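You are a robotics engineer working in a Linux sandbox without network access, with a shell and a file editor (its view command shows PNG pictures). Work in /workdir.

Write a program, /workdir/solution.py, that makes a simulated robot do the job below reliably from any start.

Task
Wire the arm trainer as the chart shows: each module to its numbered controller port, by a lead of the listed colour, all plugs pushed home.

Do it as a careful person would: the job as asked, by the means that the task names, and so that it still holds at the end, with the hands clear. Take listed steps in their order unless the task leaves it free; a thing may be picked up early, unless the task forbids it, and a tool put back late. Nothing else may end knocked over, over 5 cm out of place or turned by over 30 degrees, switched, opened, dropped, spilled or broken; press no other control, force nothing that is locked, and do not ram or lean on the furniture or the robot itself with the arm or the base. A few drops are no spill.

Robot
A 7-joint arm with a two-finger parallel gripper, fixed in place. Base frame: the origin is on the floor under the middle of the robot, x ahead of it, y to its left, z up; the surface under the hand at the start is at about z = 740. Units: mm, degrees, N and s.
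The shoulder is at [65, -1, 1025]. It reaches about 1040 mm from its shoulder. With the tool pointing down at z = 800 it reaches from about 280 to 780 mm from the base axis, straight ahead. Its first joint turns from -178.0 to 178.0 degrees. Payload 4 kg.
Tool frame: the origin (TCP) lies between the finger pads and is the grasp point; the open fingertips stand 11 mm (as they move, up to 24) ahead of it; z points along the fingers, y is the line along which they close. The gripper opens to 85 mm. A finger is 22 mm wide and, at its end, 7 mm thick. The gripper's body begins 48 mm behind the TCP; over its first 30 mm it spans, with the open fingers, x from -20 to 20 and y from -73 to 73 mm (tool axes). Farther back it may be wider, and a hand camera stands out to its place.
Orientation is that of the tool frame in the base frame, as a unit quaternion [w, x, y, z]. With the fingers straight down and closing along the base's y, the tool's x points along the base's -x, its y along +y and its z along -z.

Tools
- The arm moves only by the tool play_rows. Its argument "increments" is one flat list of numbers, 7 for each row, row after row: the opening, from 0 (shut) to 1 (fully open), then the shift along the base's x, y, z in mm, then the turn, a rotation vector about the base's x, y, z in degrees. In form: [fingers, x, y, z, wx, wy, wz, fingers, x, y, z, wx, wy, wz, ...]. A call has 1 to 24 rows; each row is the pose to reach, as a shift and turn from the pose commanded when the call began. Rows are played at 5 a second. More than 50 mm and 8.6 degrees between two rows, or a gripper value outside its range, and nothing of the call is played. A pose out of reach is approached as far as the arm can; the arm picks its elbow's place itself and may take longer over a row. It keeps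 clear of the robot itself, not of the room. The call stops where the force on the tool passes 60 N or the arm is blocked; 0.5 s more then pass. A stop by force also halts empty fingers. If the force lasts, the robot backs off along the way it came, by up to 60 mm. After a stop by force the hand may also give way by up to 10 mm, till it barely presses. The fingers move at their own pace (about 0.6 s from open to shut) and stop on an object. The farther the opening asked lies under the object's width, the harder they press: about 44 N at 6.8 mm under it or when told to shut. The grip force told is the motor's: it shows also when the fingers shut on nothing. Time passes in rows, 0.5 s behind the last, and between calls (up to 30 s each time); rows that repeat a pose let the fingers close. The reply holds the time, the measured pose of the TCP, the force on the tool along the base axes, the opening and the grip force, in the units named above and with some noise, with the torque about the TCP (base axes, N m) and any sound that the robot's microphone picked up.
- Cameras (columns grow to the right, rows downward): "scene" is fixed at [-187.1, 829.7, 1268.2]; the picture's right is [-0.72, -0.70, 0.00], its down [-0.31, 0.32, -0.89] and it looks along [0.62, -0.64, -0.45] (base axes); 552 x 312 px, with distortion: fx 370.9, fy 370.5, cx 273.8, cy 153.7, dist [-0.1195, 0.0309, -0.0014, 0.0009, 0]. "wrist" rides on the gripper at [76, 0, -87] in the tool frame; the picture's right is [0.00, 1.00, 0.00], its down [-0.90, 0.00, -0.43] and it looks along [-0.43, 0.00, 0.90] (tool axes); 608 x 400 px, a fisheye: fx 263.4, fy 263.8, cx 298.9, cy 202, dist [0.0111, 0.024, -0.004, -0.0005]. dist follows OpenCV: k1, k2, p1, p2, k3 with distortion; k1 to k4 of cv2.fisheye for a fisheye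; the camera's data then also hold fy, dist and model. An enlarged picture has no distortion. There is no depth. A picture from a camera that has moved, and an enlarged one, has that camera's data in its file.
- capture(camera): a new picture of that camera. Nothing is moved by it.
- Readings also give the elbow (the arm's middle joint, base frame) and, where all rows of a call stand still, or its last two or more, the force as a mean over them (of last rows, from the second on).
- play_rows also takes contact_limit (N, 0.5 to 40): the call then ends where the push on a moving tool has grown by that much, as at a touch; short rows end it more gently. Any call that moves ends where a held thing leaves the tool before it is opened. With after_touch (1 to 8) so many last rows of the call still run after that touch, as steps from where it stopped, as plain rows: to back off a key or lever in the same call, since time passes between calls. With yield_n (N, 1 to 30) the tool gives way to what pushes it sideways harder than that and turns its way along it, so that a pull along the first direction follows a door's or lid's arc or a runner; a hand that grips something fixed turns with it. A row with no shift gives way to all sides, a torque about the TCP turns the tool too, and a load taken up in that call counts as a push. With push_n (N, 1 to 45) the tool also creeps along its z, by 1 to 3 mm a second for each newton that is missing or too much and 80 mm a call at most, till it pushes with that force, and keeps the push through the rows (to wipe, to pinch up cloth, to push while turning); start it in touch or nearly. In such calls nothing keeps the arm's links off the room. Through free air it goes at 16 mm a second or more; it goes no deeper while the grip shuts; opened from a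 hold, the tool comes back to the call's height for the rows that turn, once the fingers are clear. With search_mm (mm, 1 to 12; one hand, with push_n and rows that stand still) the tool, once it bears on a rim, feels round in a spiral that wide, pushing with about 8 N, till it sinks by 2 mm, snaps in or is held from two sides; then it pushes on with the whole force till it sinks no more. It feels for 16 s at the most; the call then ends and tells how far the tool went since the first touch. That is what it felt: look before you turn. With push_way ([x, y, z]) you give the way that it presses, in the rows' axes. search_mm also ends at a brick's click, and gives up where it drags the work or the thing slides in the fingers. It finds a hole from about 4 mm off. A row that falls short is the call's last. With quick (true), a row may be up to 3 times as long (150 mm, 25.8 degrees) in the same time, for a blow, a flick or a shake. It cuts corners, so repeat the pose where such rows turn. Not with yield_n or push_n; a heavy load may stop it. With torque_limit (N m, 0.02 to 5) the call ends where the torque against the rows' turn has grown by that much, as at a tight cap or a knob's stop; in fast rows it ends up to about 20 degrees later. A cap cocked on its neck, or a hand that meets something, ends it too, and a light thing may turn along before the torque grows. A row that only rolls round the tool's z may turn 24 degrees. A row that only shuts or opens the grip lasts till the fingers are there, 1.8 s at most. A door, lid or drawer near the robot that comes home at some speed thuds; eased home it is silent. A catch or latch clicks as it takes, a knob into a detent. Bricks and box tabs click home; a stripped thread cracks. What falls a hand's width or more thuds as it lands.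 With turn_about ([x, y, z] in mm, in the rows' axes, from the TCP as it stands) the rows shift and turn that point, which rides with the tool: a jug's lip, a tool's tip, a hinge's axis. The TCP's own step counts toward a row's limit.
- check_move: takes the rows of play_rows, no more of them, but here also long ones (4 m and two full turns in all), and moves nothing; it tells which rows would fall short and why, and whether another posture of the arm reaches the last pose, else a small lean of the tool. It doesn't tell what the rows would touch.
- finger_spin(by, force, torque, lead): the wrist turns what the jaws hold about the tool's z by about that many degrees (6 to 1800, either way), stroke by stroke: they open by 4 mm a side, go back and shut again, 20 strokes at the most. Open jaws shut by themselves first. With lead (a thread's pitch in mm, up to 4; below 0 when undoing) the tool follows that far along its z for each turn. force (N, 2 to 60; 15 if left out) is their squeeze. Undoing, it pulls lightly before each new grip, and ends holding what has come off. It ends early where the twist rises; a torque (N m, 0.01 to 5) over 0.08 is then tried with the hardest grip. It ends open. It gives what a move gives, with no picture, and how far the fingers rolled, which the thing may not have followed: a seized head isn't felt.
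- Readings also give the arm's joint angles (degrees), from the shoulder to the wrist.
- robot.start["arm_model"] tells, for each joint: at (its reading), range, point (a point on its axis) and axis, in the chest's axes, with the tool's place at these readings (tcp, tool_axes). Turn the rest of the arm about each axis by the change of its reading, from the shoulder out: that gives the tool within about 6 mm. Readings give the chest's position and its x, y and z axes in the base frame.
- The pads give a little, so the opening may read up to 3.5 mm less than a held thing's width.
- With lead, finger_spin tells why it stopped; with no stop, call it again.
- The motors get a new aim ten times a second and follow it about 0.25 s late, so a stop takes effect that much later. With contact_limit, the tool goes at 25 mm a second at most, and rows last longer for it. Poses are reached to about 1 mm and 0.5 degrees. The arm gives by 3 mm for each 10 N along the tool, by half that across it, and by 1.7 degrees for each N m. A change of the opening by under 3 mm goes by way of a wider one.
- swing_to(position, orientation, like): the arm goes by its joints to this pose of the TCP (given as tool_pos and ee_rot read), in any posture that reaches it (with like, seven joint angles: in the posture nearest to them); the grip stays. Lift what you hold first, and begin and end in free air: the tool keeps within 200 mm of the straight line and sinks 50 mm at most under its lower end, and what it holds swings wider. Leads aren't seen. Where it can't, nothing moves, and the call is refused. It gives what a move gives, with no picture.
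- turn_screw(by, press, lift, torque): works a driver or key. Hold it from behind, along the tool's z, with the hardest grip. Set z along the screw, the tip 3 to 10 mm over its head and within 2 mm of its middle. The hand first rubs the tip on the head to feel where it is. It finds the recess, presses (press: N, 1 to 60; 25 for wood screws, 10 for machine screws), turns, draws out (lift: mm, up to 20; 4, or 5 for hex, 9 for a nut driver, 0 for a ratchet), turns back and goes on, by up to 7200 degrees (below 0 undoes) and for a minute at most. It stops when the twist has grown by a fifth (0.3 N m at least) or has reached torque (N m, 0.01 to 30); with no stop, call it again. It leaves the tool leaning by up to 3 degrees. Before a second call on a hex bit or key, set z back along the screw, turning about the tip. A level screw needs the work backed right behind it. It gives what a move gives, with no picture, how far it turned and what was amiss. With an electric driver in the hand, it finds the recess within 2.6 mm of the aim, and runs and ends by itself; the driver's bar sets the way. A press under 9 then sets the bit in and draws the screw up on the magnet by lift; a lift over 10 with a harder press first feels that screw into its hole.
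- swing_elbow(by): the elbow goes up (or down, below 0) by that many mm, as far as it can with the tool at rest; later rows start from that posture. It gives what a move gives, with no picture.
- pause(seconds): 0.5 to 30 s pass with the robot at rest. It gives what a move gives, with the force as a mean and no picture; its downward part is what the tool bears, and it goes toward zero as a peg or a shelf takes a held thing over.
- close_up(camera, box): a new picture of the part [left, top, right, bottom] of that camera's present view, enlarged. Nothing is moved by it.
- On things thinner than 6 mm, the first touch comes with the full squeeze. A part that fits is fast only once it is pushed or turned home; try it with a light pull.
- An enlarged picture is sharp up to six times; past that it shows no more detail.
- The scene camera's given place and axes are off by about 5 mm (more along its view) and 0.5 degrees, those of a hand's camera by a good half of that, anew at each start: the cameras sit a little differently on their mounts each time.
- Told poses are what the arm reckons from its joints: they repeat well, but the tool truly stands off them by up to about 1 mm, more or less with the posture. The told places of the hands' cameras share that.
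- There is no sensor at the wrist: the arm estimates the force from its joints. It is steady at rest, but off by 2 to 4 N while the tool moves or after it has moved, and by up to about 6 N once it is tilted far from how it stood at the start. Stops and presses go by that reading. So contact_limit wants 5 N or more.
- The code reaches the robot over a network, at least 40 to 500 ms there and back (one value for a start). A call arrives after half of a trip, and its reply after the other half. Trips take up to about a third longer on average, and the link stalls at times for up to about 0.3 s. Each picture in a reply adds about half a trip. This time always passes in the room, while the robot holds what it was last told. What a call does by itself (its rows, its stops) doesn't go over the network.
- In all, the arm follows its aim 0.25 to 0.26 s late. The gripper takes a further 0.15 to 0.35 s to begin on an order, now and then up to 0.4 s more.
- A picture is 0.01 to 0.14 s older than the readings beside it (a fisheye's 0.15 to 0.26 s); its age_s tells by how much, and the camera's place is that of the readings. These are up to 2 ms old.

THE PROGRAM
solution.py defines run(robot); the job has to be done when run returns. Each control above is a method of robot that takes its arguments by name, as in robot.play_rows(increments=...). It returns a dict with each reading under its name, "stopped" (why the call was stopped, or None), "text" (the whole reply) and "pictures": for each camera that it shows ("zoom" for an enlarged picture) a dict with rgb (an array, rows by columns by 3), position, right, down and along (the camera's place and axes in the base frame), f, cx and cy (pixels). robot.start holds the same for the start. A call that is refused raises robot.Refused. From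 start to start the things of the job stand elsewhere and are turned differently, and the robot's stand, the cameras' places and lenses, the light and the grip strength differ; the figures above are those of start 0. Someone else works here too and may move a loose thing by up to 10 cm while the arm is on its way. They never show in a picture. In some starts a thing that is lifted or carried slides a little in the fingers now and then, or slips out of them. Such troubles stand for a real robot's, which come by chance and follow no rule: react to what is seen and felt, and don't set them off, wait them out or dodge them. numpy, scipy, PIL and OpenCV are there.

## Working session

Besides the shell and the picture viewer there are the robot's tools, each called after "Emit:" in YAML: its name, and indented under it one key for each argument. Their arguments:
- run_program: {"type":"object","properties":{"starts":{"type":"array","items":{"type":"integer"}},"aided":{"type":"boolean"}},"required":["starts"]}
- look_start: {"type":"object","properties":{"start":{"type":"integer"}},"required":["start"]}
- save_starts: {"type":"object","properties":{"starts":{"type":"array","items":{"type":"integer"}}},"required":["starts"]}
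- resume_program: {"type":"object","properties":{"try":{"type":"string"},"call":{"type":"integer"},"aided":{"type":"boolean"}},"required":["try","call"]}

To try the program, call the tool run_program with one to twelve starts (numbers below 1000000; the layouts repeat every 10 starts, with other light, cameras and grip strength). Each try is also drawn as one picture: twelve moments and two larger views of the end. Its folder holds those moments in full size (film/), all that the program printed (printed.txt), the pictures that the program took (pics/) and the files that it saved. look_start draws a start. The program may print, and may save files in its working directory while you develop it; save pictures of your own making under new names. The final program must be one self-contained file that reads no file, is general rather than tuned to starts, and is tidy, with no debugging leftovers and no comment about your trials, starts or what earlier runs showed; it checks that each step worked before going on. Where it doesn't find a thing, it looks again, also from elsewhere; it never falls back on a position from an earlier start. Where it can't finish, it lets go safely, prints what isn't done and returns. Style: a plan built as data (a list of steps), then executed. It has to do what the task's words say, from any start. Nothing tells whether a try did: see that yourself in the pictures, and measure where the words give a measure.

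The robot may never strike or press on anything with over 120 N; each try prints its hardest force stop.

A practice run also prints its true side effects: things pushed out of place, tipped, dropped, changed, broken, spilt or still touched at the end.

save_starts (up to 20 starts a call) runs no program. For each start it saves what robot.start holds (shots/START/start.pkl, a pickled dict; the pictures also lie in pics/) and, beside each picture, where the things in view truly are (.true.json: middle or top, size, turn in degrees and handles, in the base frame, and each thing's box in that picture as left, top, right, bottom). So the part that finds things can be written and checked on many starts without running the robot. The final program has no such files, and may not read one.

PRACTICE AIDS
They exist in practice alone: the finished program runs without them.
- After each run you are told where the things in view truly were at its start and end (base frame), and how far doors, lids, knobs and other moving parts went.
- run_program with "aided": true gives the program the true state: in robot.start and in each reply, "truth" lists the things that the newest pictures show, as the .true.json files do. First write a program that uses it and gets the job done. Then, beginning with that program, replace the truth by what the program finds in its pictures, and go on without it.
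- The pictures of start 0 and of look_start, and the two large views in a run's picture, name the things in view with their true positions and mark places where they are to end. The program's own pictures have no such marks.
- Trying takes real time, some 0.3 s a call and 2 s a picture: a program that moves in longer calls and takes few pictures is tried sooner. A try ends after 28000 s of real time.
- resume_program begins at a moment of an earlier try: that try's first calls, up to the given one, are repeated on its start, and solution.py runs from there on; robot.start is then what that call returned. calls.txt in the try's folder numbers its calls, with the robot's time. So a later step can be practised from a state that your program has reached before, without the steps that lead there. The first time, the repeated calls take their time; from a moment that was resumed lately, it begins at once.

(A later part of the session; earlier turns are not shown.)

```bash
mkdir -p /workdir/dev; cd /workdir; cat > dev/base.py <<'E'
import time, pickle
import numpy as np, cv2
from scipy.spatial.transform import Rotation as Rot

def unit(v):
    v=np.asarray(v,float); return v/np.linalg.norm(v)
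def q2R(q): return Rot.from_quat([q[1],q[2],q[3],q[0]]).as_matrix()
def R2q(R):
    x,y,z,w=Rot.from_matrix(R).as_quat(); return [float(w),float(x),float(y),float(z)]
def frame(z,x):
    z=unit(z); x=unit(np.asarray(x,float)-z*np.dot(x,z)); return np.column_stack([x,np.cross(z,x),z])
def hd(a): return np.array([np.cos(np.radians(a)),np.sin(np.radians(a)),0.])
UP=np.array([0,0,1.])
class Arm:
    def __init__(s,robot):
        s.r=robot; s.last=robot.start; s.p=np.array(s.last['tool_pos']); s.R=q2R(s.last['ee_rot']); s.g=min(1,s.last['opening']/85); s.n=0; s.log=[]
    def note(s,name,r,t0):
        s.last=r
        print(f"[{name} {time.time()-t0:.1f}s]", r['text'].replace('\n',' | ')[:600], list(r.get('pictures',{})))
        return r
    def call(s,name,**k):
        t0=time.time(); return s.note(name,getattr(s.r,name)(**k),t0)
    def sync(s):
        s.p=np.array(s.last['tool_pos']); s.R=q2R(s.last['ee_rot'])
    def go(s,p=None,R=None,g=None,step=45,rstep=8,hold=0,**k):
        p=s.p if p is None else np.asarray(p,float); R=s.R if R is None else R; g=s.g if g is None else g
        while True:
            d=p-s.p; w=Rot.from_matrix(R@s.R.T).as_rotvec(degrees=True)
            n=int(max(1,np.ceil(np.linalg.norm(d)/step),np.ceil(np.linalg.norm(w)/rstep)))
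            m=min(n,24-hold)
            rows=[[g,*(d*i/n),*(w*i/n)] for i in range(1,m+1)]
            if m==n: rows+= [rows[-1]]*hold
            r=s.call('play_rows',increments=[float(x) for x in np.ravel(rows)],**k)
            s.g=g
            if r['stopped']: s.sync(); return r
            s.p=s.p+d*m/n; s.R=Rot.from_rotvec(w*m/n,degrees=True).as_matrix()@s.R
            if m==n: return r
    def shot(s,name,cam='wrist',box=None):
        r=s.call('capture',camera=cam) if box is None else s.call('close_up',camera=cam,box=[int(b) for b in box])
        pickle.dump(r,open(name+'.pkl','wb'))
        return r
E
cat > dev/e1.py <<'E'
def run(robot):
    a=Arm(robot)
    C=np.array([555,268,770.]); u=hd(-45); v=hd(45)
    def look(T,d,dist,x):
        # camera at T - d*dist, looking along d
        d=unit(d); x=unit(x-d*np.dot(x,d))
        c,s=0.9024,0.4309
        z=c*d+s*x; R=frame(z,x)
        return T-d*dist-R@np.array([76,0,-87.]),R
    p,R=look(C,-UP,330,v)
    a.call('swing_to',position=[float(x) for x in p],orientation=R2q(R)); a.sync()
    a.shot('top')
    a.shot('top_z1',box=[100,80,500,320])
    a.shot('top_z2',box=[250,160,350,240])
    a.shot('top_z3',box=[100,100,300,300])
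    a.shot('top_z4',box=[300,100,500,300])
    a.shot('sc',cam='scene')
    a.shot('sc_z',cam='scene',box=[20,50,180,210])
    a.shot('sc_z2',cam='scene',box=[150,120,300,240])
    a.shot('sc_z3',cam='scene',box=[200,200,300,270])
E
cat dev/base.py dev/e1.py > solution.py
```

```text
(no output)
```

Emit:
run_program:
  starts: [0]
  aided: true

```text
start 0: the program ran to its end; ended at 4 s after 10 calls; force stops 0; side effects: none; picture: runs/003_start0/film.png
truly, at the start (base frame, mm): orange lead middle [334.0, 578.0, 753.0]; orange plug middle [386.0, 497.0, 756.0], turned -40.0 degrees; orange plug middle [413.0, 523.0, 756.0], turned -50.0 degrees; orange lead middle [894.0, 101.0, 753.0]; yellow lead middle [178.0, 428.0, 753.0]; yellow plug middle [230.0, 347.0, 756.0], turned -40.0 degrees; yellow plug middle [257.0, 373.0, 756.0], turned -50.0 degrees; yellow lead middle [738.0, -49.0, 753.0]; yellow plug middle [660.0, 5.0, 756.0], turned -43.0 degrees; yellow plug middle [687.0, 32.0, 756.0], turned -48.0 degrees; blue lead middle [386.0, 628.0, 753.0]; blue plug middle [437.0, 547.0, 756.0], turned -39.0 degrees; blue plug middle [465.0, 573.0, 756.0], turned -48.0 degrees; blue lead middle [790.0, 1.0, 753.0]; blue plug middle [711.0, 55.0, 756.0], turned -41.0 degrees; blue plug middle [739.0, 82.0, 756.0], turned -46.0 degrees
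truly, at the end (base frame, mm): orange lead middle [334.0, 578.0, 753.0]; orange plug middle [386.0, 497.0, 756.0], turned -40.0 degrees; orange plug middle [413.0, 523.0, 756.0], turned -50.0 degrees; orange lead middle [894.0, 101.0, 753.0]; orange plug middle [815.0, 155.0, 756.0], turned -43.0 degrees; orange plug middle [842.0, 182.0, 756.0], turned -48.0 degrees; yellow lead middle [178.0, 428.0, 753.0]; yellow plug middle [230.0, 347.0, 756.0], turned -40.0 degrees; yellow plug middle [257.0, 373.0, 756.0], turned -50.0 degrees; yellow lead middle [738.0, -49.0, 753.0]; yellow plug middle [660.0, 5.0, 756.0], turned -43.0 degrees; yellow plug middle [687.0, 32.0, 756.0], turned -48.0 degrees; blue lead middle [386.0, 628.0, 753.0]; blue plug middle [437.0, 547.0, 756.0], turned -39.0 degrees; blue plug middle [465.0, 573.0, 756.0], turned -48.0 degrees; blue lead middle [790.0, 1.0, 753.0]
[swing_to 1.8s] t: 3.1 | tool_pos: [533.0, 245.8, 988.4] | ee_rot: [-0.085, 0.902, 0.373, 0.203] | force: [0.7, 0.0, -0.7] | torque: [0.26, 0.01, -0.02] | opening: 85.2 | finger_force: 0.0 | joint angles: [48.9, 20.8, 36.9, 101.8, -36.4, 43.8, 51.6] | elbow: [166.1, 111.0, 1417.0] | chest position: [-0.2, -0.1, 1024.9] | chest axes: [[1.0, -0.0001, 0.0], [0.0001, 1.0, 0.0], [0.0, 0.0, 1.0]] []
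[capture 2.1s] taken ['wrist']
[close_up 1.5s] 1.14 times; it has an f, cx and cy of its own ['zoom']
[close_up 1.1s] 5.96 times; it has an f, cx and cy of its own ['zoom']
[close_up 1.4s] 2.34 times; it has an f, cx and cy of its own ['zoom']
[close_up 1.1s] 2.33 times; it has an f, cx and cy of its own ['zoom']
[capture 0.6s] taken ['scene']
[close_up 0.6s] 1.84 times; it has an f, cx and cy of its own ['zoom']
[close_up 0.6s] 2.57 times; it has an f, cx and cy of its own ['zoom']
[close_up 0.5s] 4.36 times; it has an f, cx and cy of its own ['zoom']
```

```bash
cd /workdir; ls -R runs/003_start0 | head -60; cat runs/003_start0/calls.txt; cat runs/003_start0/pics/003*.json; python - <<'E'
import pickle
r=pickle.load(open('runs/003_start0/top_z1.pkl','rb'))
print(r.keys()); print({k:(v if k!='rgb' else v.shape) for k,v in r['pictures']['zoom'].items()})
r=pickle.load(open('runs/003_start0/top.pkl','rb'))
print(r.keys()); print({k:(v if k!='rgb' else v.shape) for k,v in r['pictures']['wrist'].items()})
print([ (t['name'],t['centre']) for t in r['truth']['things']] if isinstance(r['truth'],dict) else r['truth'])
E
```

```text
runs/003_start0:
calls.txt
film
film.png
pics
printed.txt
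sc.pkl
sc_z.pkl
sc_z2.pkl
sc_z3.pkl
solution.py
top.pkl
top_z1.pkl
top_z2.pkl
top_z3.pkl
top_z4.pkl

runs/003_start0/film:
00_0s.png
01_0s.png
02_0s.png
03_4s.png
04_4s.png
05_4s.png
06_4s.png
07_4s.png
08_4s.png
09_4s.png
10_4s.png
11_4s.png

runs/003_start0/pics:
000_scene.json
000_scene.png
000_wrist.json
000_wrist.png
002_wrist.json
002_wrist.png
003_zoom.json
003_zoom.png
004_zoom.json
004_zoom.png
005_zoom.json
005_zoom.png
006_zoom.json
006_zoom.png
007_scene.json
007_scene.png
008_zoom.json
008_zoom.png
009_zoom.json
009_zoom.png
010_zoom.json
010_zoom.png
1 3.1 s swing_to
2 3.1 s capture
3 3.2 s close_up
4 3.3 s close_up
5 3.4 s close_up
6 3.5 s close_up
7 3.6 s capture
8 3.7 s close_up
9 3.8 s close_up
10 3.9 s close_up
{"position": [554.9, 268.2, 1098.4], "right": [0.707, -0.7072, 0.0003], "down": [-0.7072, -0.707, 0.0016], "along": [-0.0009, -0.0013, -1.0], "f": 299.5, "cx": 301.3, "cy": 307.4, "age_s": 0.242}dict_keys(['stopped', 'text', '1.14 times; it has an f, cx and cy of its own', 'truth', 'pictures'])
{'position': array([ 554.9,  268.2, 1098.4]), 'right': array([ 7.070e-01, -7.072e-01,  3.000e-04]), 'down': array([-0.7072, -0.707 ,  0.0016]), 'along': array([-9.0e-04, -1.3e-03, -1.0e+00]), 'f': 299.5, 'cx': 301.3, 'cy': 307.4, 'age_s': 0.242, 'rgb': (608, 608, 3)}
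dict_keys(['stopped', 'text', 'taken', 'truth', 'pictures'])
{'position': array([ 555. ,  268.2, 1098.5]), 'right': array([ 7.067e-01, -7.075e-01, -2.000e-04]), 'down': array([-0.7075, -0.7067,  0.0011]), 'along': array([-9.e-04, -6.e-04, -1.e+00]), 'f': 263.4, 'cx': 298.9, 'cy': 202.0, 'fy': 263.8, 'dist': array([ 0.0111,  0.024 , -0.004 , -0.0005]), 'model': 'fisheye', 'age_s': 0.252, 'rgb': (400, 608, 3)}
[{'name': 'orange lead', 'centre': [334.0, 578.0, 753.0], 'corners': [[281.0, 612.0, 752.0], [370.0, 513.0, 756.0], [398.0, 539.0, 756.0], [302.0, 632.0, 752.0]], 'top_z': 756.0}, {'name': 'orange plug', 'centre': [386.0, 497.0, 756.0], 'size': [12.0, 12.0, 48.0], 'yaw': -40.0, 'tilt': 90, 'foot_top_z': [750.0, 762.0]}, {'name': 'orange plug', 'centre': [413.0, 523.0, 756.0], 'size': [12.0, 12.0, 48.0], 'yaw': -50.0, 'tilt': 90, 'foot_top_z': [750.0, 762.0]}, {'name': 'orange lead', 'centre': [894.0, 101.0, 753.0], 'corners': [[922.0, 50.0, 752.0], [944.0, 71.0, 752.0], [858.0, 166.0, 756.0], [830.0, 139.0, 756.0]], 'top_z': 756.0}, {'name': 'orange plug', 'centre': [815.0, 155.0, 756.0], 'size': [12.0, 12.0, 48.0], 'yaw': -43.0, 'tilt': 90, 'foot_top_z': [750.0, 762.0]}, {'name': 'orange plug', 'centre': [842.0, 182.0, 756.0], 'size': [12.0, 12.0, 48.0], 'yaw': -48.0, 'tilt': 90, 'foot_top_z': [750.0, 762.0]}, {'name': 'yellow lead', 'centre': [178.0, 428.0, 753.0], 'corners': [[126.0, 462.0, 752.0], [215.0, 363.0, 756.0], [242.0, 389.0, 756.0], [147.0, 482.0, 752.0]], 'top_z': 756.0}, {'name': 'yellow plug', 'centre': [230.0, 347.0, 756.0], 'size': [12.0, 12.0, 48.0], 'yaw': -40.0, 'tilt': 90, 'foot_top_z': [750.0, 762.0]}, {'name': 'yellow plug', 'centre': [257.0, 373.0, 756.0], 'size': [12.0, 12.0, 48.0], 'yaw': -50.0, 'tilt': 90, 'foot_top_z': [750.0, 762.0]}, {'name':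 'yellow lead', 'centre': [738.0, -49.0, 753.0], 'corners': [[767.0, -100.0, 752.0], [788.0, -79.0, 752.0], [702.0, 16.0, 756.0], [675.0, -11.0, 756.0]], 'top_z': 756.0}, {'name': 'yellow plug', 'centre': [660.0, 5.0, 756.0], 'size': [12.0, 12.0, 48.0], 'yaw': -43.0, 'tilt': 90, 'foot_top_z': [750.0, 762.0]}, {'name': 'yellow plug', 'centre': [687.0, 32.0, 756.0], 'size': [12.0, 12.0, 48.0], 'yaw': -48.0, 'tilt': 90, 'foot_top_z': [750.0, 762.0]}, {'name': 'blue lead', 'centre': [386.0, 628.0, 753.0], 'corners': [[333.0, 662.0, 752.0], [422.0, 563.0, 756.0], [450.0, 589.0, 756.0], [354.0, 680.0, 752.0]], 'top_z': 756.0}, {'name': 'blue plug', 'centre': [437.0, 547.0, 756.0], 'size': [12.0, 12.0, 48.0], 'yaw': -39.0, 'tilt': 90, 'foot_top_z': [750.0, 762.0]}, {'name': 'blue plug', 'centre': [465.0, 573.0, 756.0], 'size': [12.0, 12.0, 48.0], 'yaw': -48.0, 'tilt': 90, 'foot_top_z': [750.0, 762.0]}, {'name': 'blue lead', 'centre': [790.0, 1.0, 753.0], 'corners': [[818.0, -49.0, 752.0], [841.0, -33.0, 752.0], [754.0, 66.0, 756.0], [727.0, 39.0, 756.0]], 'top_z': 756.0}]
```

View /workdir/runs/003_start0/pics/002_wrist.png

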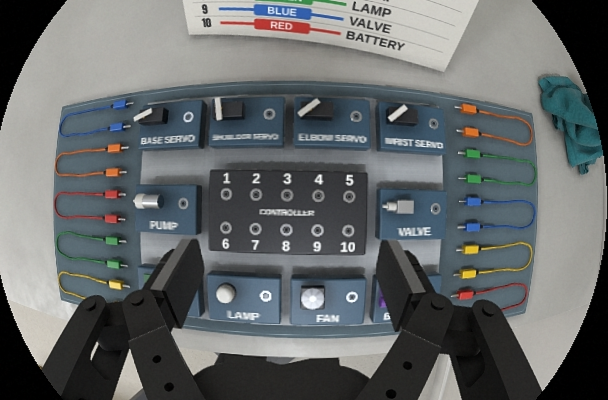

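```bash
cd /workdir; cat > dev/sheet.py <<'E'
import sys,cv2,numpy as np
out=sys.argv[1]; n=int(sys.argv[2]); W=int(sys.argv[3])
ims=[cv2.imread(f) for f in sys.argv[4:]]
ims=[cv2.resize(i,(W,int(i.shape[0]*W/i.shape[1])),interpolation=cv2.INTER_AREA if i.shape[1]>W else cv2.INTER_CUBIC) for i in ims]
H=max(i.shape[0] for i in ims)
ims=[np.pad(i,((0,H-i.shape[0]),(0,0),(0,0))) for i in ims]
for i,f in zip(ims,sys.argv[4:]): cv2.putText(i,f.split('/')[-1][:-4],(3,12),0,0.45,(255,0,255),1)
while len(ims)%n: ims.append(np.zeros_like(ims[0]))
cv2.imwrite(out,np.vstack([np.hstack(ims[i:i+n]) for i in range(0,len(ims),n)]))
E
P=runs/003_start0/pics; python dev/sheet.py v/a.png 3 608 $P/003_zoom.png $P/004_zoom.png $P/005_zoom.png $P/006_zoom.png $P/008_zoom.png $P/010_zoom.png
```

```text
(no output)
```

View /workdir/v/a.png

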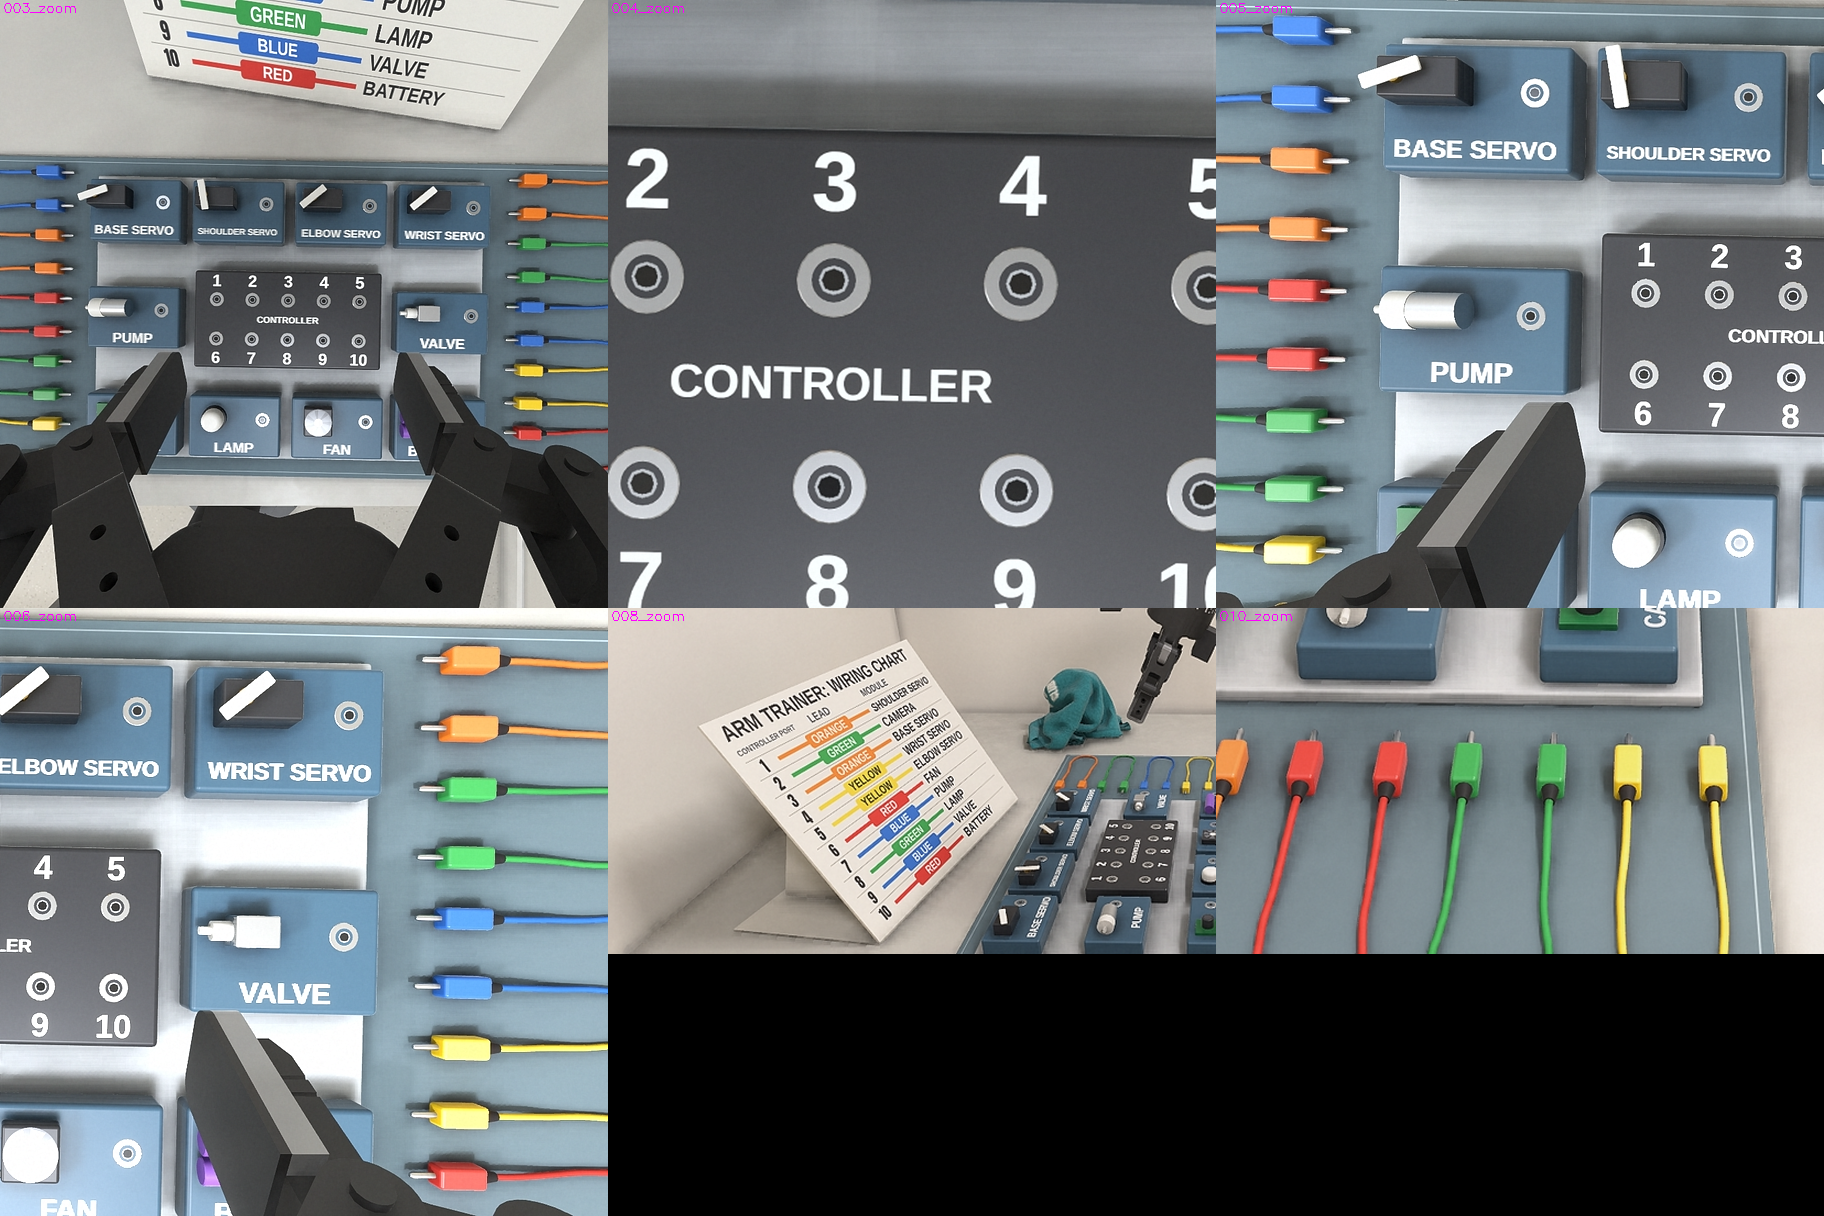

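```bash
cd /workdir; cat >> dev/base.py <<'E'
def lookpose(T,d,dist,x):
    d=unit(d); x=unit(x-d*np.dot(x,d))
    z=0.9024*d+0.4309*x; R=frame(z,x)
    return np.asarray(T,float)-d*dist-R@np.array([76,0,-87.]),R
def swing(a,p,R,like=None):
    k={} if like is None else dict(like=[float(x) for x in like])
    a.call('swing_to',position=[float(x) for x in p],orientation=R2q(R),**k); a.p=np.array(p,float); a.R=R
E
cat > dev/e2.py <<'E'
def run(robot):
    a=Arm(robot)
    C=np.array([540,267,770.]); u=hd(-46); v=hd(44)
    a.go(g=0.0)
    p,R=lookpose(C,-UP,380,v); swing(a,p,R)
    i=0
    for du,dv,d in [(0,0,-UP),(-150,0,-UP),(150,0,-UP),(0,-100,-UP)]:
        p,R=lookpose(C+du*u+dv*v,d,380,v); a.go(p,R,hold=2)
        a.shot(f'v{i}'); 
        a.shot(f'v{i}a',box=[130,60,310,240]);a.shot(f'v{i}b',box=[290,60,470,240]); i+=1
    p,R=lookpose(C+[0,0,0],v-0.45*UP,380,v+UP); a.go(p+[0,0,0],R,hold=2)
    a.shot('side'); a.shot('sidea',box=[130,100,310,280]);a.shot('sideb',box=[290,100,470,280]); a.shot('sidec',box=[200,0,400,200])
    # pick the near yellow plug
    P=np.array([230,347,756.]); pin=hd(-40); th=np.radians(35)
    z=np.cos(th)*pin-np.sin(th)*UP; R=frame(z,UP)
    tip=P-pin*4; tip[2]=750+11*np.cos(th)+1
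    a.go(a.p+[0,0,80],g=0.3)
    swing(a,tip-z*24+[0,0,150],R)
    a.go(tip-z*(24+50),R,hold=2); a.shot('pre'); a.shot('prez',box=[240,140,360,260]); a.shot('s0',cam='scene'); a.shot('s0z',cam='scene',box=[220,130,400,310])
    a.go(tip-z*24,R,step=12,contact_limit=8); a.shot('at',box=[240,180,360,300])
    a.go(g=0,hold=2); a.shot('held',box=[240,180,360,300]);a.shot('s1z',cam='scene',box=[240,180,340,280])
    a.go(a.p+[0,0,120],step=25); a.shot('s2z',cam='scene',box=[220,100,420,300])
    z=np.cos(th)*(-UP)+np.sin(th)*(-v*-1); 
    a.go(a.p+[0,0,260],step=25,hold=3); a.shot('s3',cam='scene'); a.shot('held2',box=[240,180,360,300])
    R2=frame(z,-UP); a.go(a.p,R2,hold=3); a.shot('s4',cam='scene'); a.shot('w4'); a.shot('held3',box=[240,180,360,300])
    a.call('pause',seconds=3); a.shot('s5',cam='scene')
E
cat dev/base.py dev/e2.py > solution.py
```

```text
(no output)
```

Emit:
run_program:
  starts: [0]

```text
start 0: the program ran to its end; ended at 51 s after 46 calls; force stops 0; side effects: wr yellow0 lead a is still touched; picture: runs/004_start0/film.png
truly, at the start (base frame, mm): orange lead middle [334.0, 578.0, 753.0]; orange plug middle [386.0, 497.0, 756.0], turned -40.0 degrees; orange plug middle [413.0, 523.0, 756.0], turned -50.0 degrees; orange lead middle [894.0, 101.0, 753.0]; yellow lead middle [178.0, 428.0, 753.0]; yellow plug middle [230.0, 347.0, 756.0], turned -40.0 degrees; yellow plug middle [257.0, 373.0, 756.0], turned -50.0 degrees; yellow lead middle [738.0, -49.0, 753.0]; yellow plug middle [660.0, 5.0, 756.0], turned -43.0 degrees; yellow plug middle [687.0, 32.0, 756.0], turned -48.0 degrees; blue lead middle [386.0, 628.0, 753.0]; blue plug middle [437.0, 547.0, 756.0], turned -39.0 degrees; blue plug middle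 [465.0, 573.0, 756.0], turned -48.0 degrees; blue lead middle [790.0, 1.0, 753.0]; blue plug middle [711.0, 55.0, 756.0], turned -41.0 degrees; blue plug middle [739.0, 82.0, 756.0], turned -46.0 degrees
truly, at the end (base frame, mm): orange lead middle [334.0, 578.0, 753.0]; orange plug middle [386.0, 497.0, 756.0], turned -48.0 degrees; orange plug middle [413.0, 523.0, 756.0], turned -57.0 degrees; orange lead middle [894.0, 101.0, 753.0]; orange plug middle [815.0, 155.0, 756.0], turned -38.0 degrees; orange plug middle [842.0, 182.0, 756.0], turned -44.0 degrees; yellow lead middle [228.0, 402.0, 1043.0]; yellow plug middle [225.0, 374.0, 1130.0], turned -137.0 degrees; yellow plug middle [237.0, 407.0, 876.0], turned 75.0 degrees; yellow lead middle [738.0, -49.0, 753.0]; yellow plug middle [660.0, 5.0, 756.0], turned -38.0 degrees; yellow plug middle [687.0, 32.0, 756.0], turned -44.0 degrees; blue lead middle [386.0, 628.0, 753.0]; blue plug middle [437.0, 547.0, 756.0], turned -47.0 degrees; blue plug middle [465.0, 573.0, 756.0], turned -56.0 degrees; blue lead middle [790.0, 1.0, 753.0]
w a turn about the tool's z of: [100.0, -360.0] | chest position: [-0.2, -0.1, 1024.9] | chest axes: [[1.0, 0.0, 0.0], [0.0, 1.0, 0.0], [0.0, 0.0, 1.0]] []
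[close_up 1.5s] 4.76 times; it has an f, cx and cy of its own ['zoom']
[close_up 1.0s] 3.07 times; it has an f, cx and cy of its own ['zoom']
[play_rows 4.3s] t: 37.8 | tool_pos: [212.1, 361.7, 894.5] | ee_rot: [0.157, 0.833, -0.304, 0.434] | force: [-1.2, -1.5, 0.6] | torque: [0.43, -0.21, -0.13] | opening: 12.3 | finger_force: 43.9 | joint angles: [123.7, 58.6, 53.2, 90.7, 4.3, 75.8, -118.5] | elbow: [-134.0, 305.2, 1239.1] | joints allow a turn about the tool's z of: [120.0, -350.0] | chest position: [-0.2, -0.1, 1024.9] | chest axes: [[1.0, 0.0, 0.0], [0.0, 1.0, 0.0], [0.0, 0.0, 1.0]] []
[close_up 1.8s] 1.52 times; it has an f, cx and cy of its own ['zoom']
[play_rows 8.6s] t: 41.2 | tool_pos: [212.0, 361.6, 1153.8] | ee_rot: [0.157, 0.833, -0.304, 0.434] | force: [0.0, -0.5, 1.0] | mean force: [-0.09, -0.52, 1.6] | torque: [0.3, -0.09, -0.14] | opening: 12.0 | finger_force: 43.4 | joint angles: [125.2, 40.0, 62.1, 70.4, 18.6, 104.3, -102.4] | elbow: [-91.0, 229.9, 1342.9] | joints allow a turn about the tool's z of: [130.0, -10.0] | chest position: [-0.2, -0.1, 1024.9] | chest axes: [[1.0, 0.0, 0.0], [0.0, 1.0, 0.0], [0.0, 0.0, 1.0]] []
[capture 1.0s] taken ['scene']
[close_up 1.4s] 4.76 times; it has an f, cx and cy of its own ['zoom']
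[play_rows 11.2s] t: 46.9 | tool_pos: [211.9, 362.1, 1154.1] | ee_rot: [0.279, -0.358, 0.884, 0.112] | force: [0.9, -0.5, 0.2] | mean force: [0.73, -0.33, -0.23] | torque: [0.2, 0.0, 0.04] | opening: 12.0 | finger_force: 43.8 | joint angles: [143.2, 52.9, 142.4, 106.8, -54.4, 87.6, -143.9] | elbow: [-200.0, 215.9, 1275.8] | joints allow a turn about the tool's z of: [40.0, 0.0] | chest position: [-0.2, -0.1, 1024.9] | chest axes: [[1.0, 0.0, 0.0], [0.0, 1.0, 0.0], [0.0, 0.0, 1.0]] []
[capture 1.4s] taken ['scene']
[capture 1.9s] taken ['wrist']
[close_up 1.4s] 4.76 times; it has an f, cx and cy of its own ['zoom']
[pause 6.3s] t: 50.8 | tool_pos: [211.9, 362.0, 1154.0] | ee_rot: [0.279, -0.358, 0.884, 0.112] | force: [0.7, -0.7, 0.1] | mean force: [0.91, -0.36, 0.09] | torque: [0.15, -0.02, 0.03] | opening: 12.0 | finger_force: 44.2 | joint angles: [143.2, 52.9, 142.4, 106.8, -54.4, 87.6, -143.9] | elbow: [-200.0, 215.9, 1275.8] | chest position: [-0.2, -0.1, 1024.9] | chest axes: [[1.0, 0.0, 0.0], [0.0, 1.0, 0.0], [0.0, 0.0, 1.0]] []
[capture 1.0s] taken ['scene']
```

```bash
cd /workdir; cut -c1-230 runs/004_start0/printed.txt | grep -v close_up | grep -v capture; cat > dev/psheet.py <<'E'
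import sys,cv2,numpy as np,pickle
out=sys.argv[1]; n=int(sys.argv[2]); W=int(sys.argv[3]); d=sys.argv[4]
ims=[list(pickle.load(open(f'{d}/{f}.pkl','rb'))['pictures'].values())[0]['rgb'][...,::-1].copy() for f in sys.argv[5:]]
ims=[cv2.resize(i,(W,int(i.shape[0]*W/i.shape[1])),interpolation=cv2.INTER_AREA if i.shape[1]>W else cv2.INTER_CUBIC) for i in ims]
H=max(i.shape[0] for i in ims)
ims=[np.pad(i,((0,H-i.shape[0]),(0,0),(0,0))) for i in ims]
for i,f in zip(ims,sys.argv[5:]): cv2.putText(i,f,(3,12),0,0.45,(255,0,255),1)
while len(ims)%n: ims.append(np.zeros_like(ims[0]))
cv2.imwrite(out,np.vstack([np.hstack(ims[i:i+n]) for i in range(0,len(ims),n)]))
E
python dev/psheet.py v/a.png 4 480 runs/004_start0 pre prez s0z at held s1z s2z s3 held2 s4 w4 held3
```

```text
[play_rows 1.0s] t: 1.6 | tool_pos: [114.6, 358.7, 1083.2] | ee_rot: [-0.001, 0.0, 1.0, 0.001] | force: [0.0, 0.2, -0.3] | mean force: [0.0, 0.23, -0.24] | torque: [-0.05, -0.09, -0.03] | opening: 0.0 | finger_force: 34.8 | joint 
[swing_to 3.5s] t: 5.3 | tool_pos: [517.6, 244.9, 1038.4] | ee_rot: [-0.083, 0.904, 0.365, 0.205] | force: [0.7, 0.5, 0.4] | torque: [0.12, 0.06, 0.03] | opening: 0.0 | finger_force: 34.7 | joint angles: [47.8, 14.5, 32.1, 98.9, -
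[play_rows 1.7s] t: 6.4 | tool_pos: [517.7, 245.1, 1038.8] | ee_rot: [-0.082, 0.904, 0.366, 0.206] | force: [0.9, 0.6, 0.5] | mean force: [0.8, 0.54, 0.52] | torque: [0.04, 0.11, 0.02] | opening: 0.0 | finger_force: 35.4 | joint a
[play_rows 1.8s] t: 8.4 | tool_pos: [413.2, 353.4, 1039.2] | ee_rot: [-0.082, 0.904, 0.366, 0.206] | force: [0.7, -0.6, 0.4] | mean force: [0.5, -0.54, 0.38] | torque: [0.16, 0.0, -0.02] | opening: 0.0 | finger_force: 34.5 | joint
[play_rows 2.6s] t: 11.1 | tool_pos: [621.9, 137.0, 1038.2] | ee_rot: [-0.082, 0.904, 0.366, 0.206] | force: [0.2, -1.4, 1.4] | mean force: [0.6, -1.62, 1.28] | torque: [0.27, -0.15, 0.0] | opening: 0.0 | finger_force: 34.9 | join
[play_rows 2.0s] t: 13.3 | tool_pos: [445.5, 176.0, 1038.9] | ee_rot: [-0.083, 0.904, 0.366, 0.206] | force: [0.8, -1.0, 0.0] | mean force: [0.55, -1.06, -0.31] | torque: [0.29, -0.01, 0.16] | opening: 0.0 | finger_force: 34.7 | j
[play_rows 3.2s] t: 16.7 | tool_pos: [415.0, 146.3, 975.7] | ee_rot: [-0.151, 0.848, 0.344, 0.375] | force: [0.1, 1.2, -0.6] | torque: [0.01, -0.29, 0.08] | opening: 0.0 | finger_force: 34.6 | joint angles: [38.0, 1.4, 43.9, 145.2
[play_rows 0.9s] t: 18.6 | tool_pos: [415.0, 145.8, 1055.9] | ee_rot: [-0.151, 0.848, 0.344, 0.375] | force: [-0.3, -0.4, -0.2] | torque: [0.34, -0.17, -0.02] | opening: 26.0 | finger_force: 0.0 | joint angles: [25.0, -11.4, 24.1,
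[swing_to 7.4s] t: 29.6 | tool_pos: [212.3, 362.3, 923.7] | ee_rot: [0.16, 0.834, -0.302, 0.432] | force: [-0.7, -1.2, 2.0] | torque: [0.47, -0.05, -0.11] | opening: 26.0 | finger_force: 0.1 | joint angles: [124.1, 56.1, 54.7, 89.
[play_rows 1.9s] t: 31.1 | tool_pos: [180.2, 388.3, 802.1] | ee_rot: [0.157, 0.833, -0.304, 0.434] | force: [-0.4, -0.4, 0.5] | mean force: [-0.6, -0.18, -0.19] | torque: [0.19, -0.18, -0.14] | opening: 26.0 | finger_force: 0.1 | 
[play_rows 2.2s] t: 34.0 | tool_pos: [212.3, 362.0, 773.8] | ee_rot: [0.157, 0.833, -0.304, 0.434] | force: [-1.0, 1.0, -0.1] | torque: [-0.18, -0.31, -0.13] | opening: 26.0 | finger_force: 0.0 | joint angles: [121.1, 71.2, 47.7, 
[play_rows 3.1s] t: 36.1 | tool_pos: [212.1, 362.2, 774.3] | ee_rot: [0.157, 0.833, -0.304, 0.434] | force: [-0.9, 0.2, 1.7] | mean force: [-1.03, 0.6, 0.94] | torque: [-0.07, -0.21, -0.12] | opening: 12.3 | finger_force: 43.4 | j
[play_rows 4.3s] t: 37.8 | tool_pos: [212.1, 361.7, 894.5] | ee_rot: [0.157, 0.833, -0.304, 0.434] | force: [-1.2, -1.5, 0.6] | torque: [0.43, -0.21, -0.13] | opening: 12.3 | finger_force: 43.9 | joint angles: [123.7, 58.6, 53.2, 
[play_rows 8.6s] t: 41.2 | tool_pos: [212.0, 361.6, 1153.8] | ee_rot: [0.157, 0.833, -0.304, 0.434] | force: [0.0, -0.5, 1.0] | mean force: [-0.09, -0.52, 1.6] | torque: [0.3, -0.09, -0.14] | opening: 12.0 | finger_force: 43.4 | j
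[play_rows 11.2s] t: 46.9 | tool_pos: [211.9, 362.1, 1154.1] | ee_rot: [0.279, -0.358, 0.884, 0.112] | force: [0.9, -0.5, 0.2] | mean force: [0.73, -0.33, -0.23] | torque: [0.2, 0.0, 0.04] | opening: 12.0 | finger_force: 43.8 | jo
[pause 6.3s] t: 50.8 | tool_pos: [211.9, 362.0, 1154.0] | ee_rot: [0.279, -0.358, 0.884, 0.112] | force: [0.7, -0.7, 0.1] | mean force: [0.91, -0.36, 0.09] | torque: [0.15, -0.02, 0.03] | opening: 12.0 | finger_force: 44.2 | joint
```

View /workdir/v/a.png

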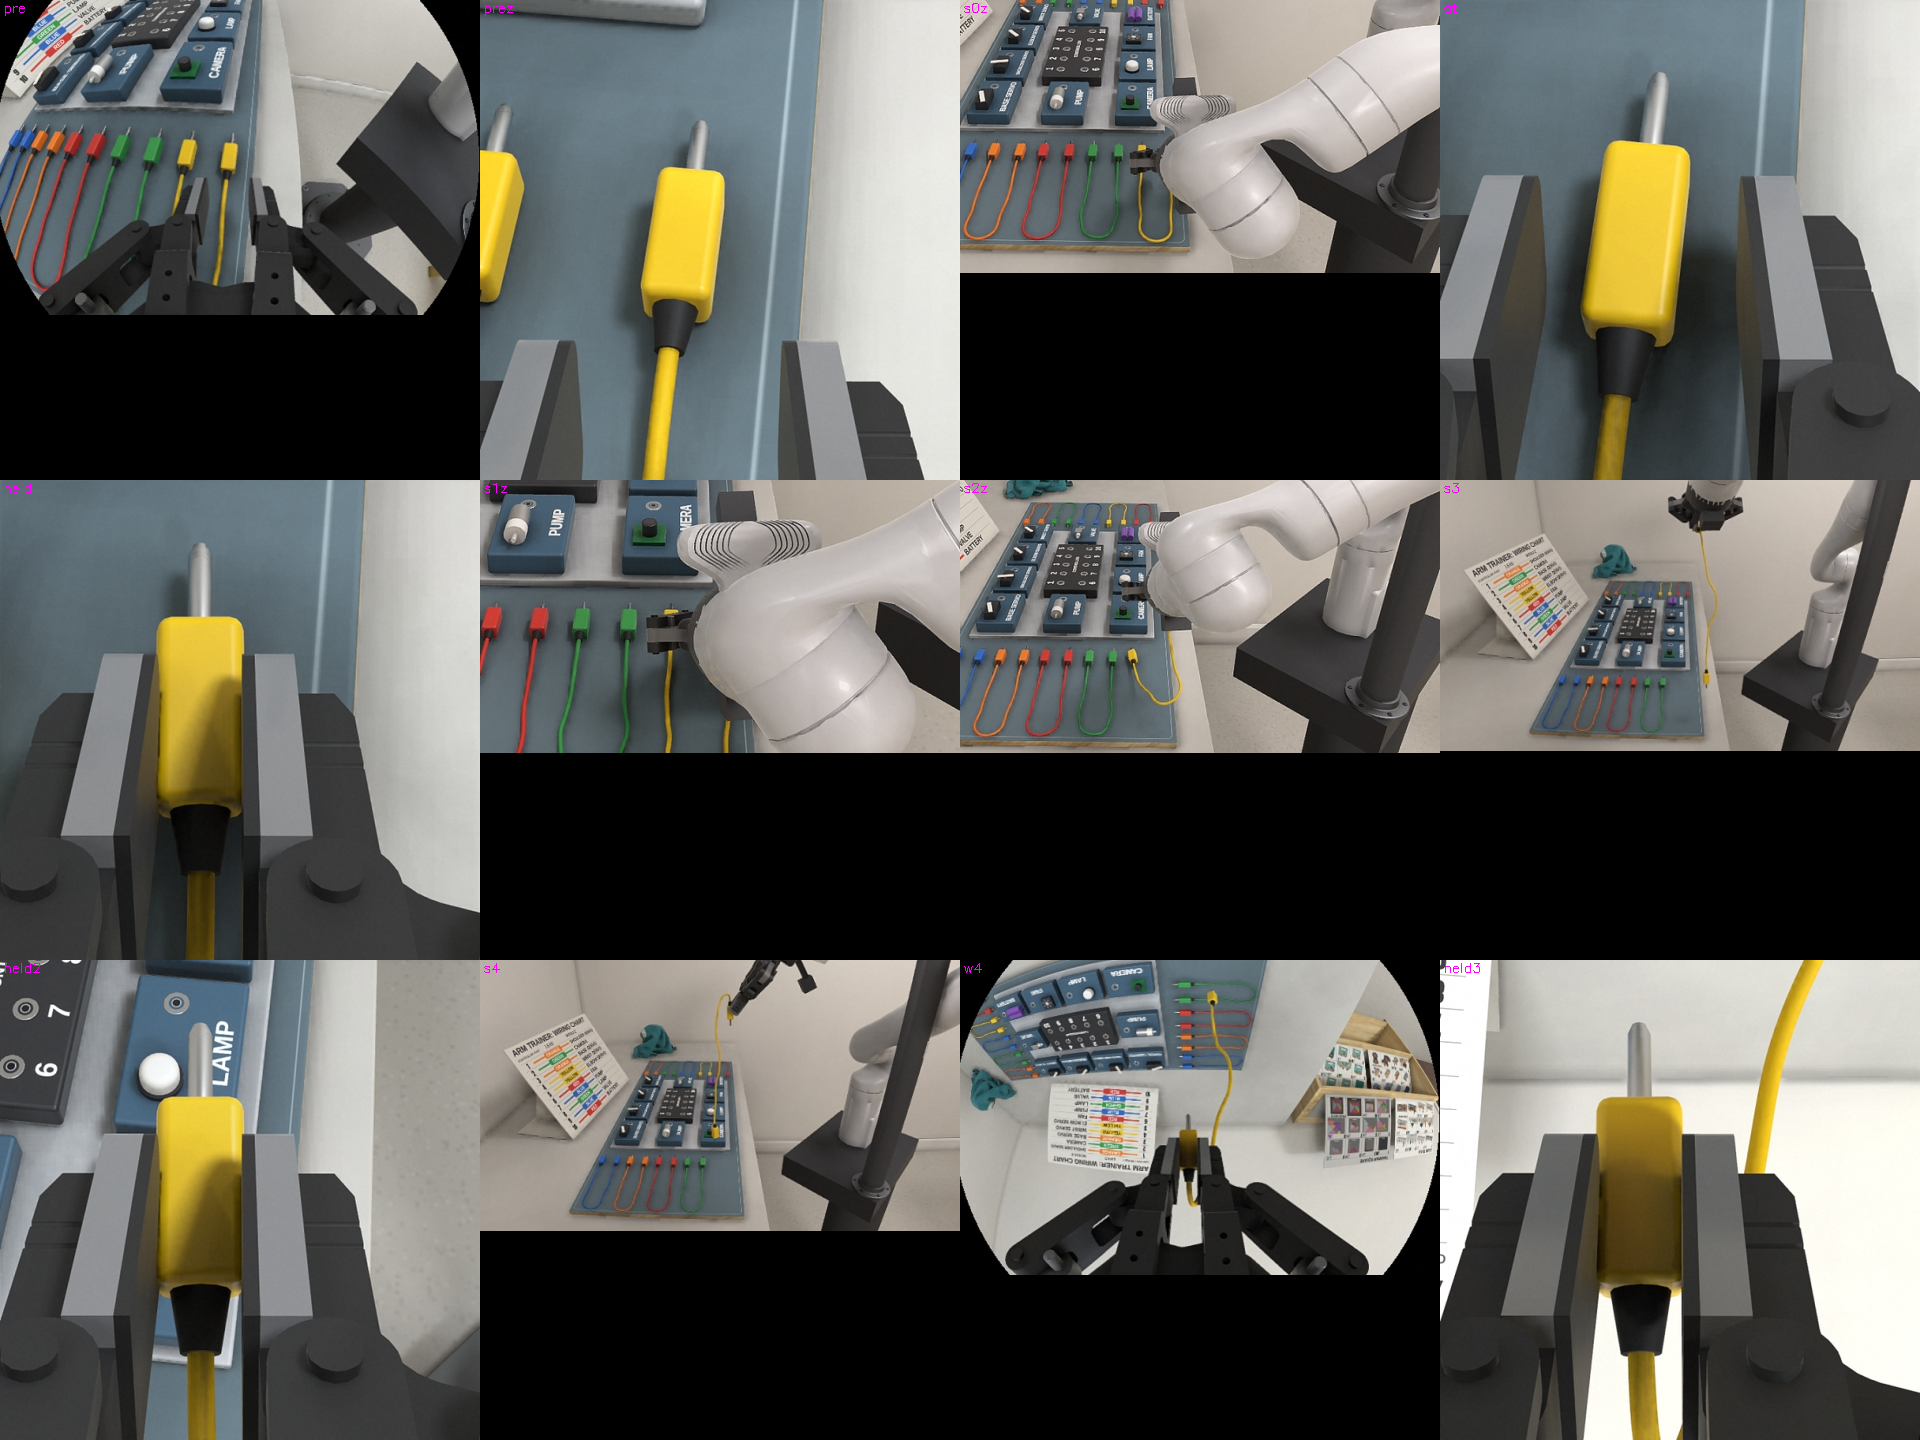

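```bash
cd /workdir; python dev/psheet.py v/a.png 3 608 runs/004_start0 v0 v1a v2b sidea sideb sidec; grep play_rows runs/004_start0/printed.txt | tail -3 | cut -c200-520
```

```text
nt angles: [123.7, 58.6, 53.2, 90.7, 4.3, 75.8, -118.5] | elbow: [-134.0, 305.2, 1239.1] | joints allow a turn about the tool's z of: [120.0, -350.0] | chest position: [-0.2, -0.1, 1024.9] | chest axes: [[1.0, 0.0, 0.0], [0.0, 1.0, 0.0], [0.0, 0.0, 1.0]] []
: 12.0 | finger_force: 43.4 | joint angles: [125.2, 40.0, 62.1, 70.4, 18.6, 104.3, -102.4] | elbow: [-91.0, 229.9, 1342.9] | joints allow a turn about the tool's z of: [130.0, -10.0] | chest position: [-0.2, -0.1, 1024.9] | chest axes: [[1.0, 0.0, 0.0], [0.0, 1.0, 0.0], [0.0, 0.0, 1.0]] []
 12.0 | finger_force: 43.8 | joint angles: [143.2, 52.9, 142.4, 106.8, -54.4, 87.6, -143.9] | elbow: [-200.0, 215.9, 1275.8] | joints allow a turn about the tool's z of: [40.0, 0.0] | chest position: [-0.2, -0.1, 1024.9] | chest axes: [[1.0, 0.0, 0.0], [0.0, 1.0, 0.0], [0.0, 0.0, 1.0]] []
```

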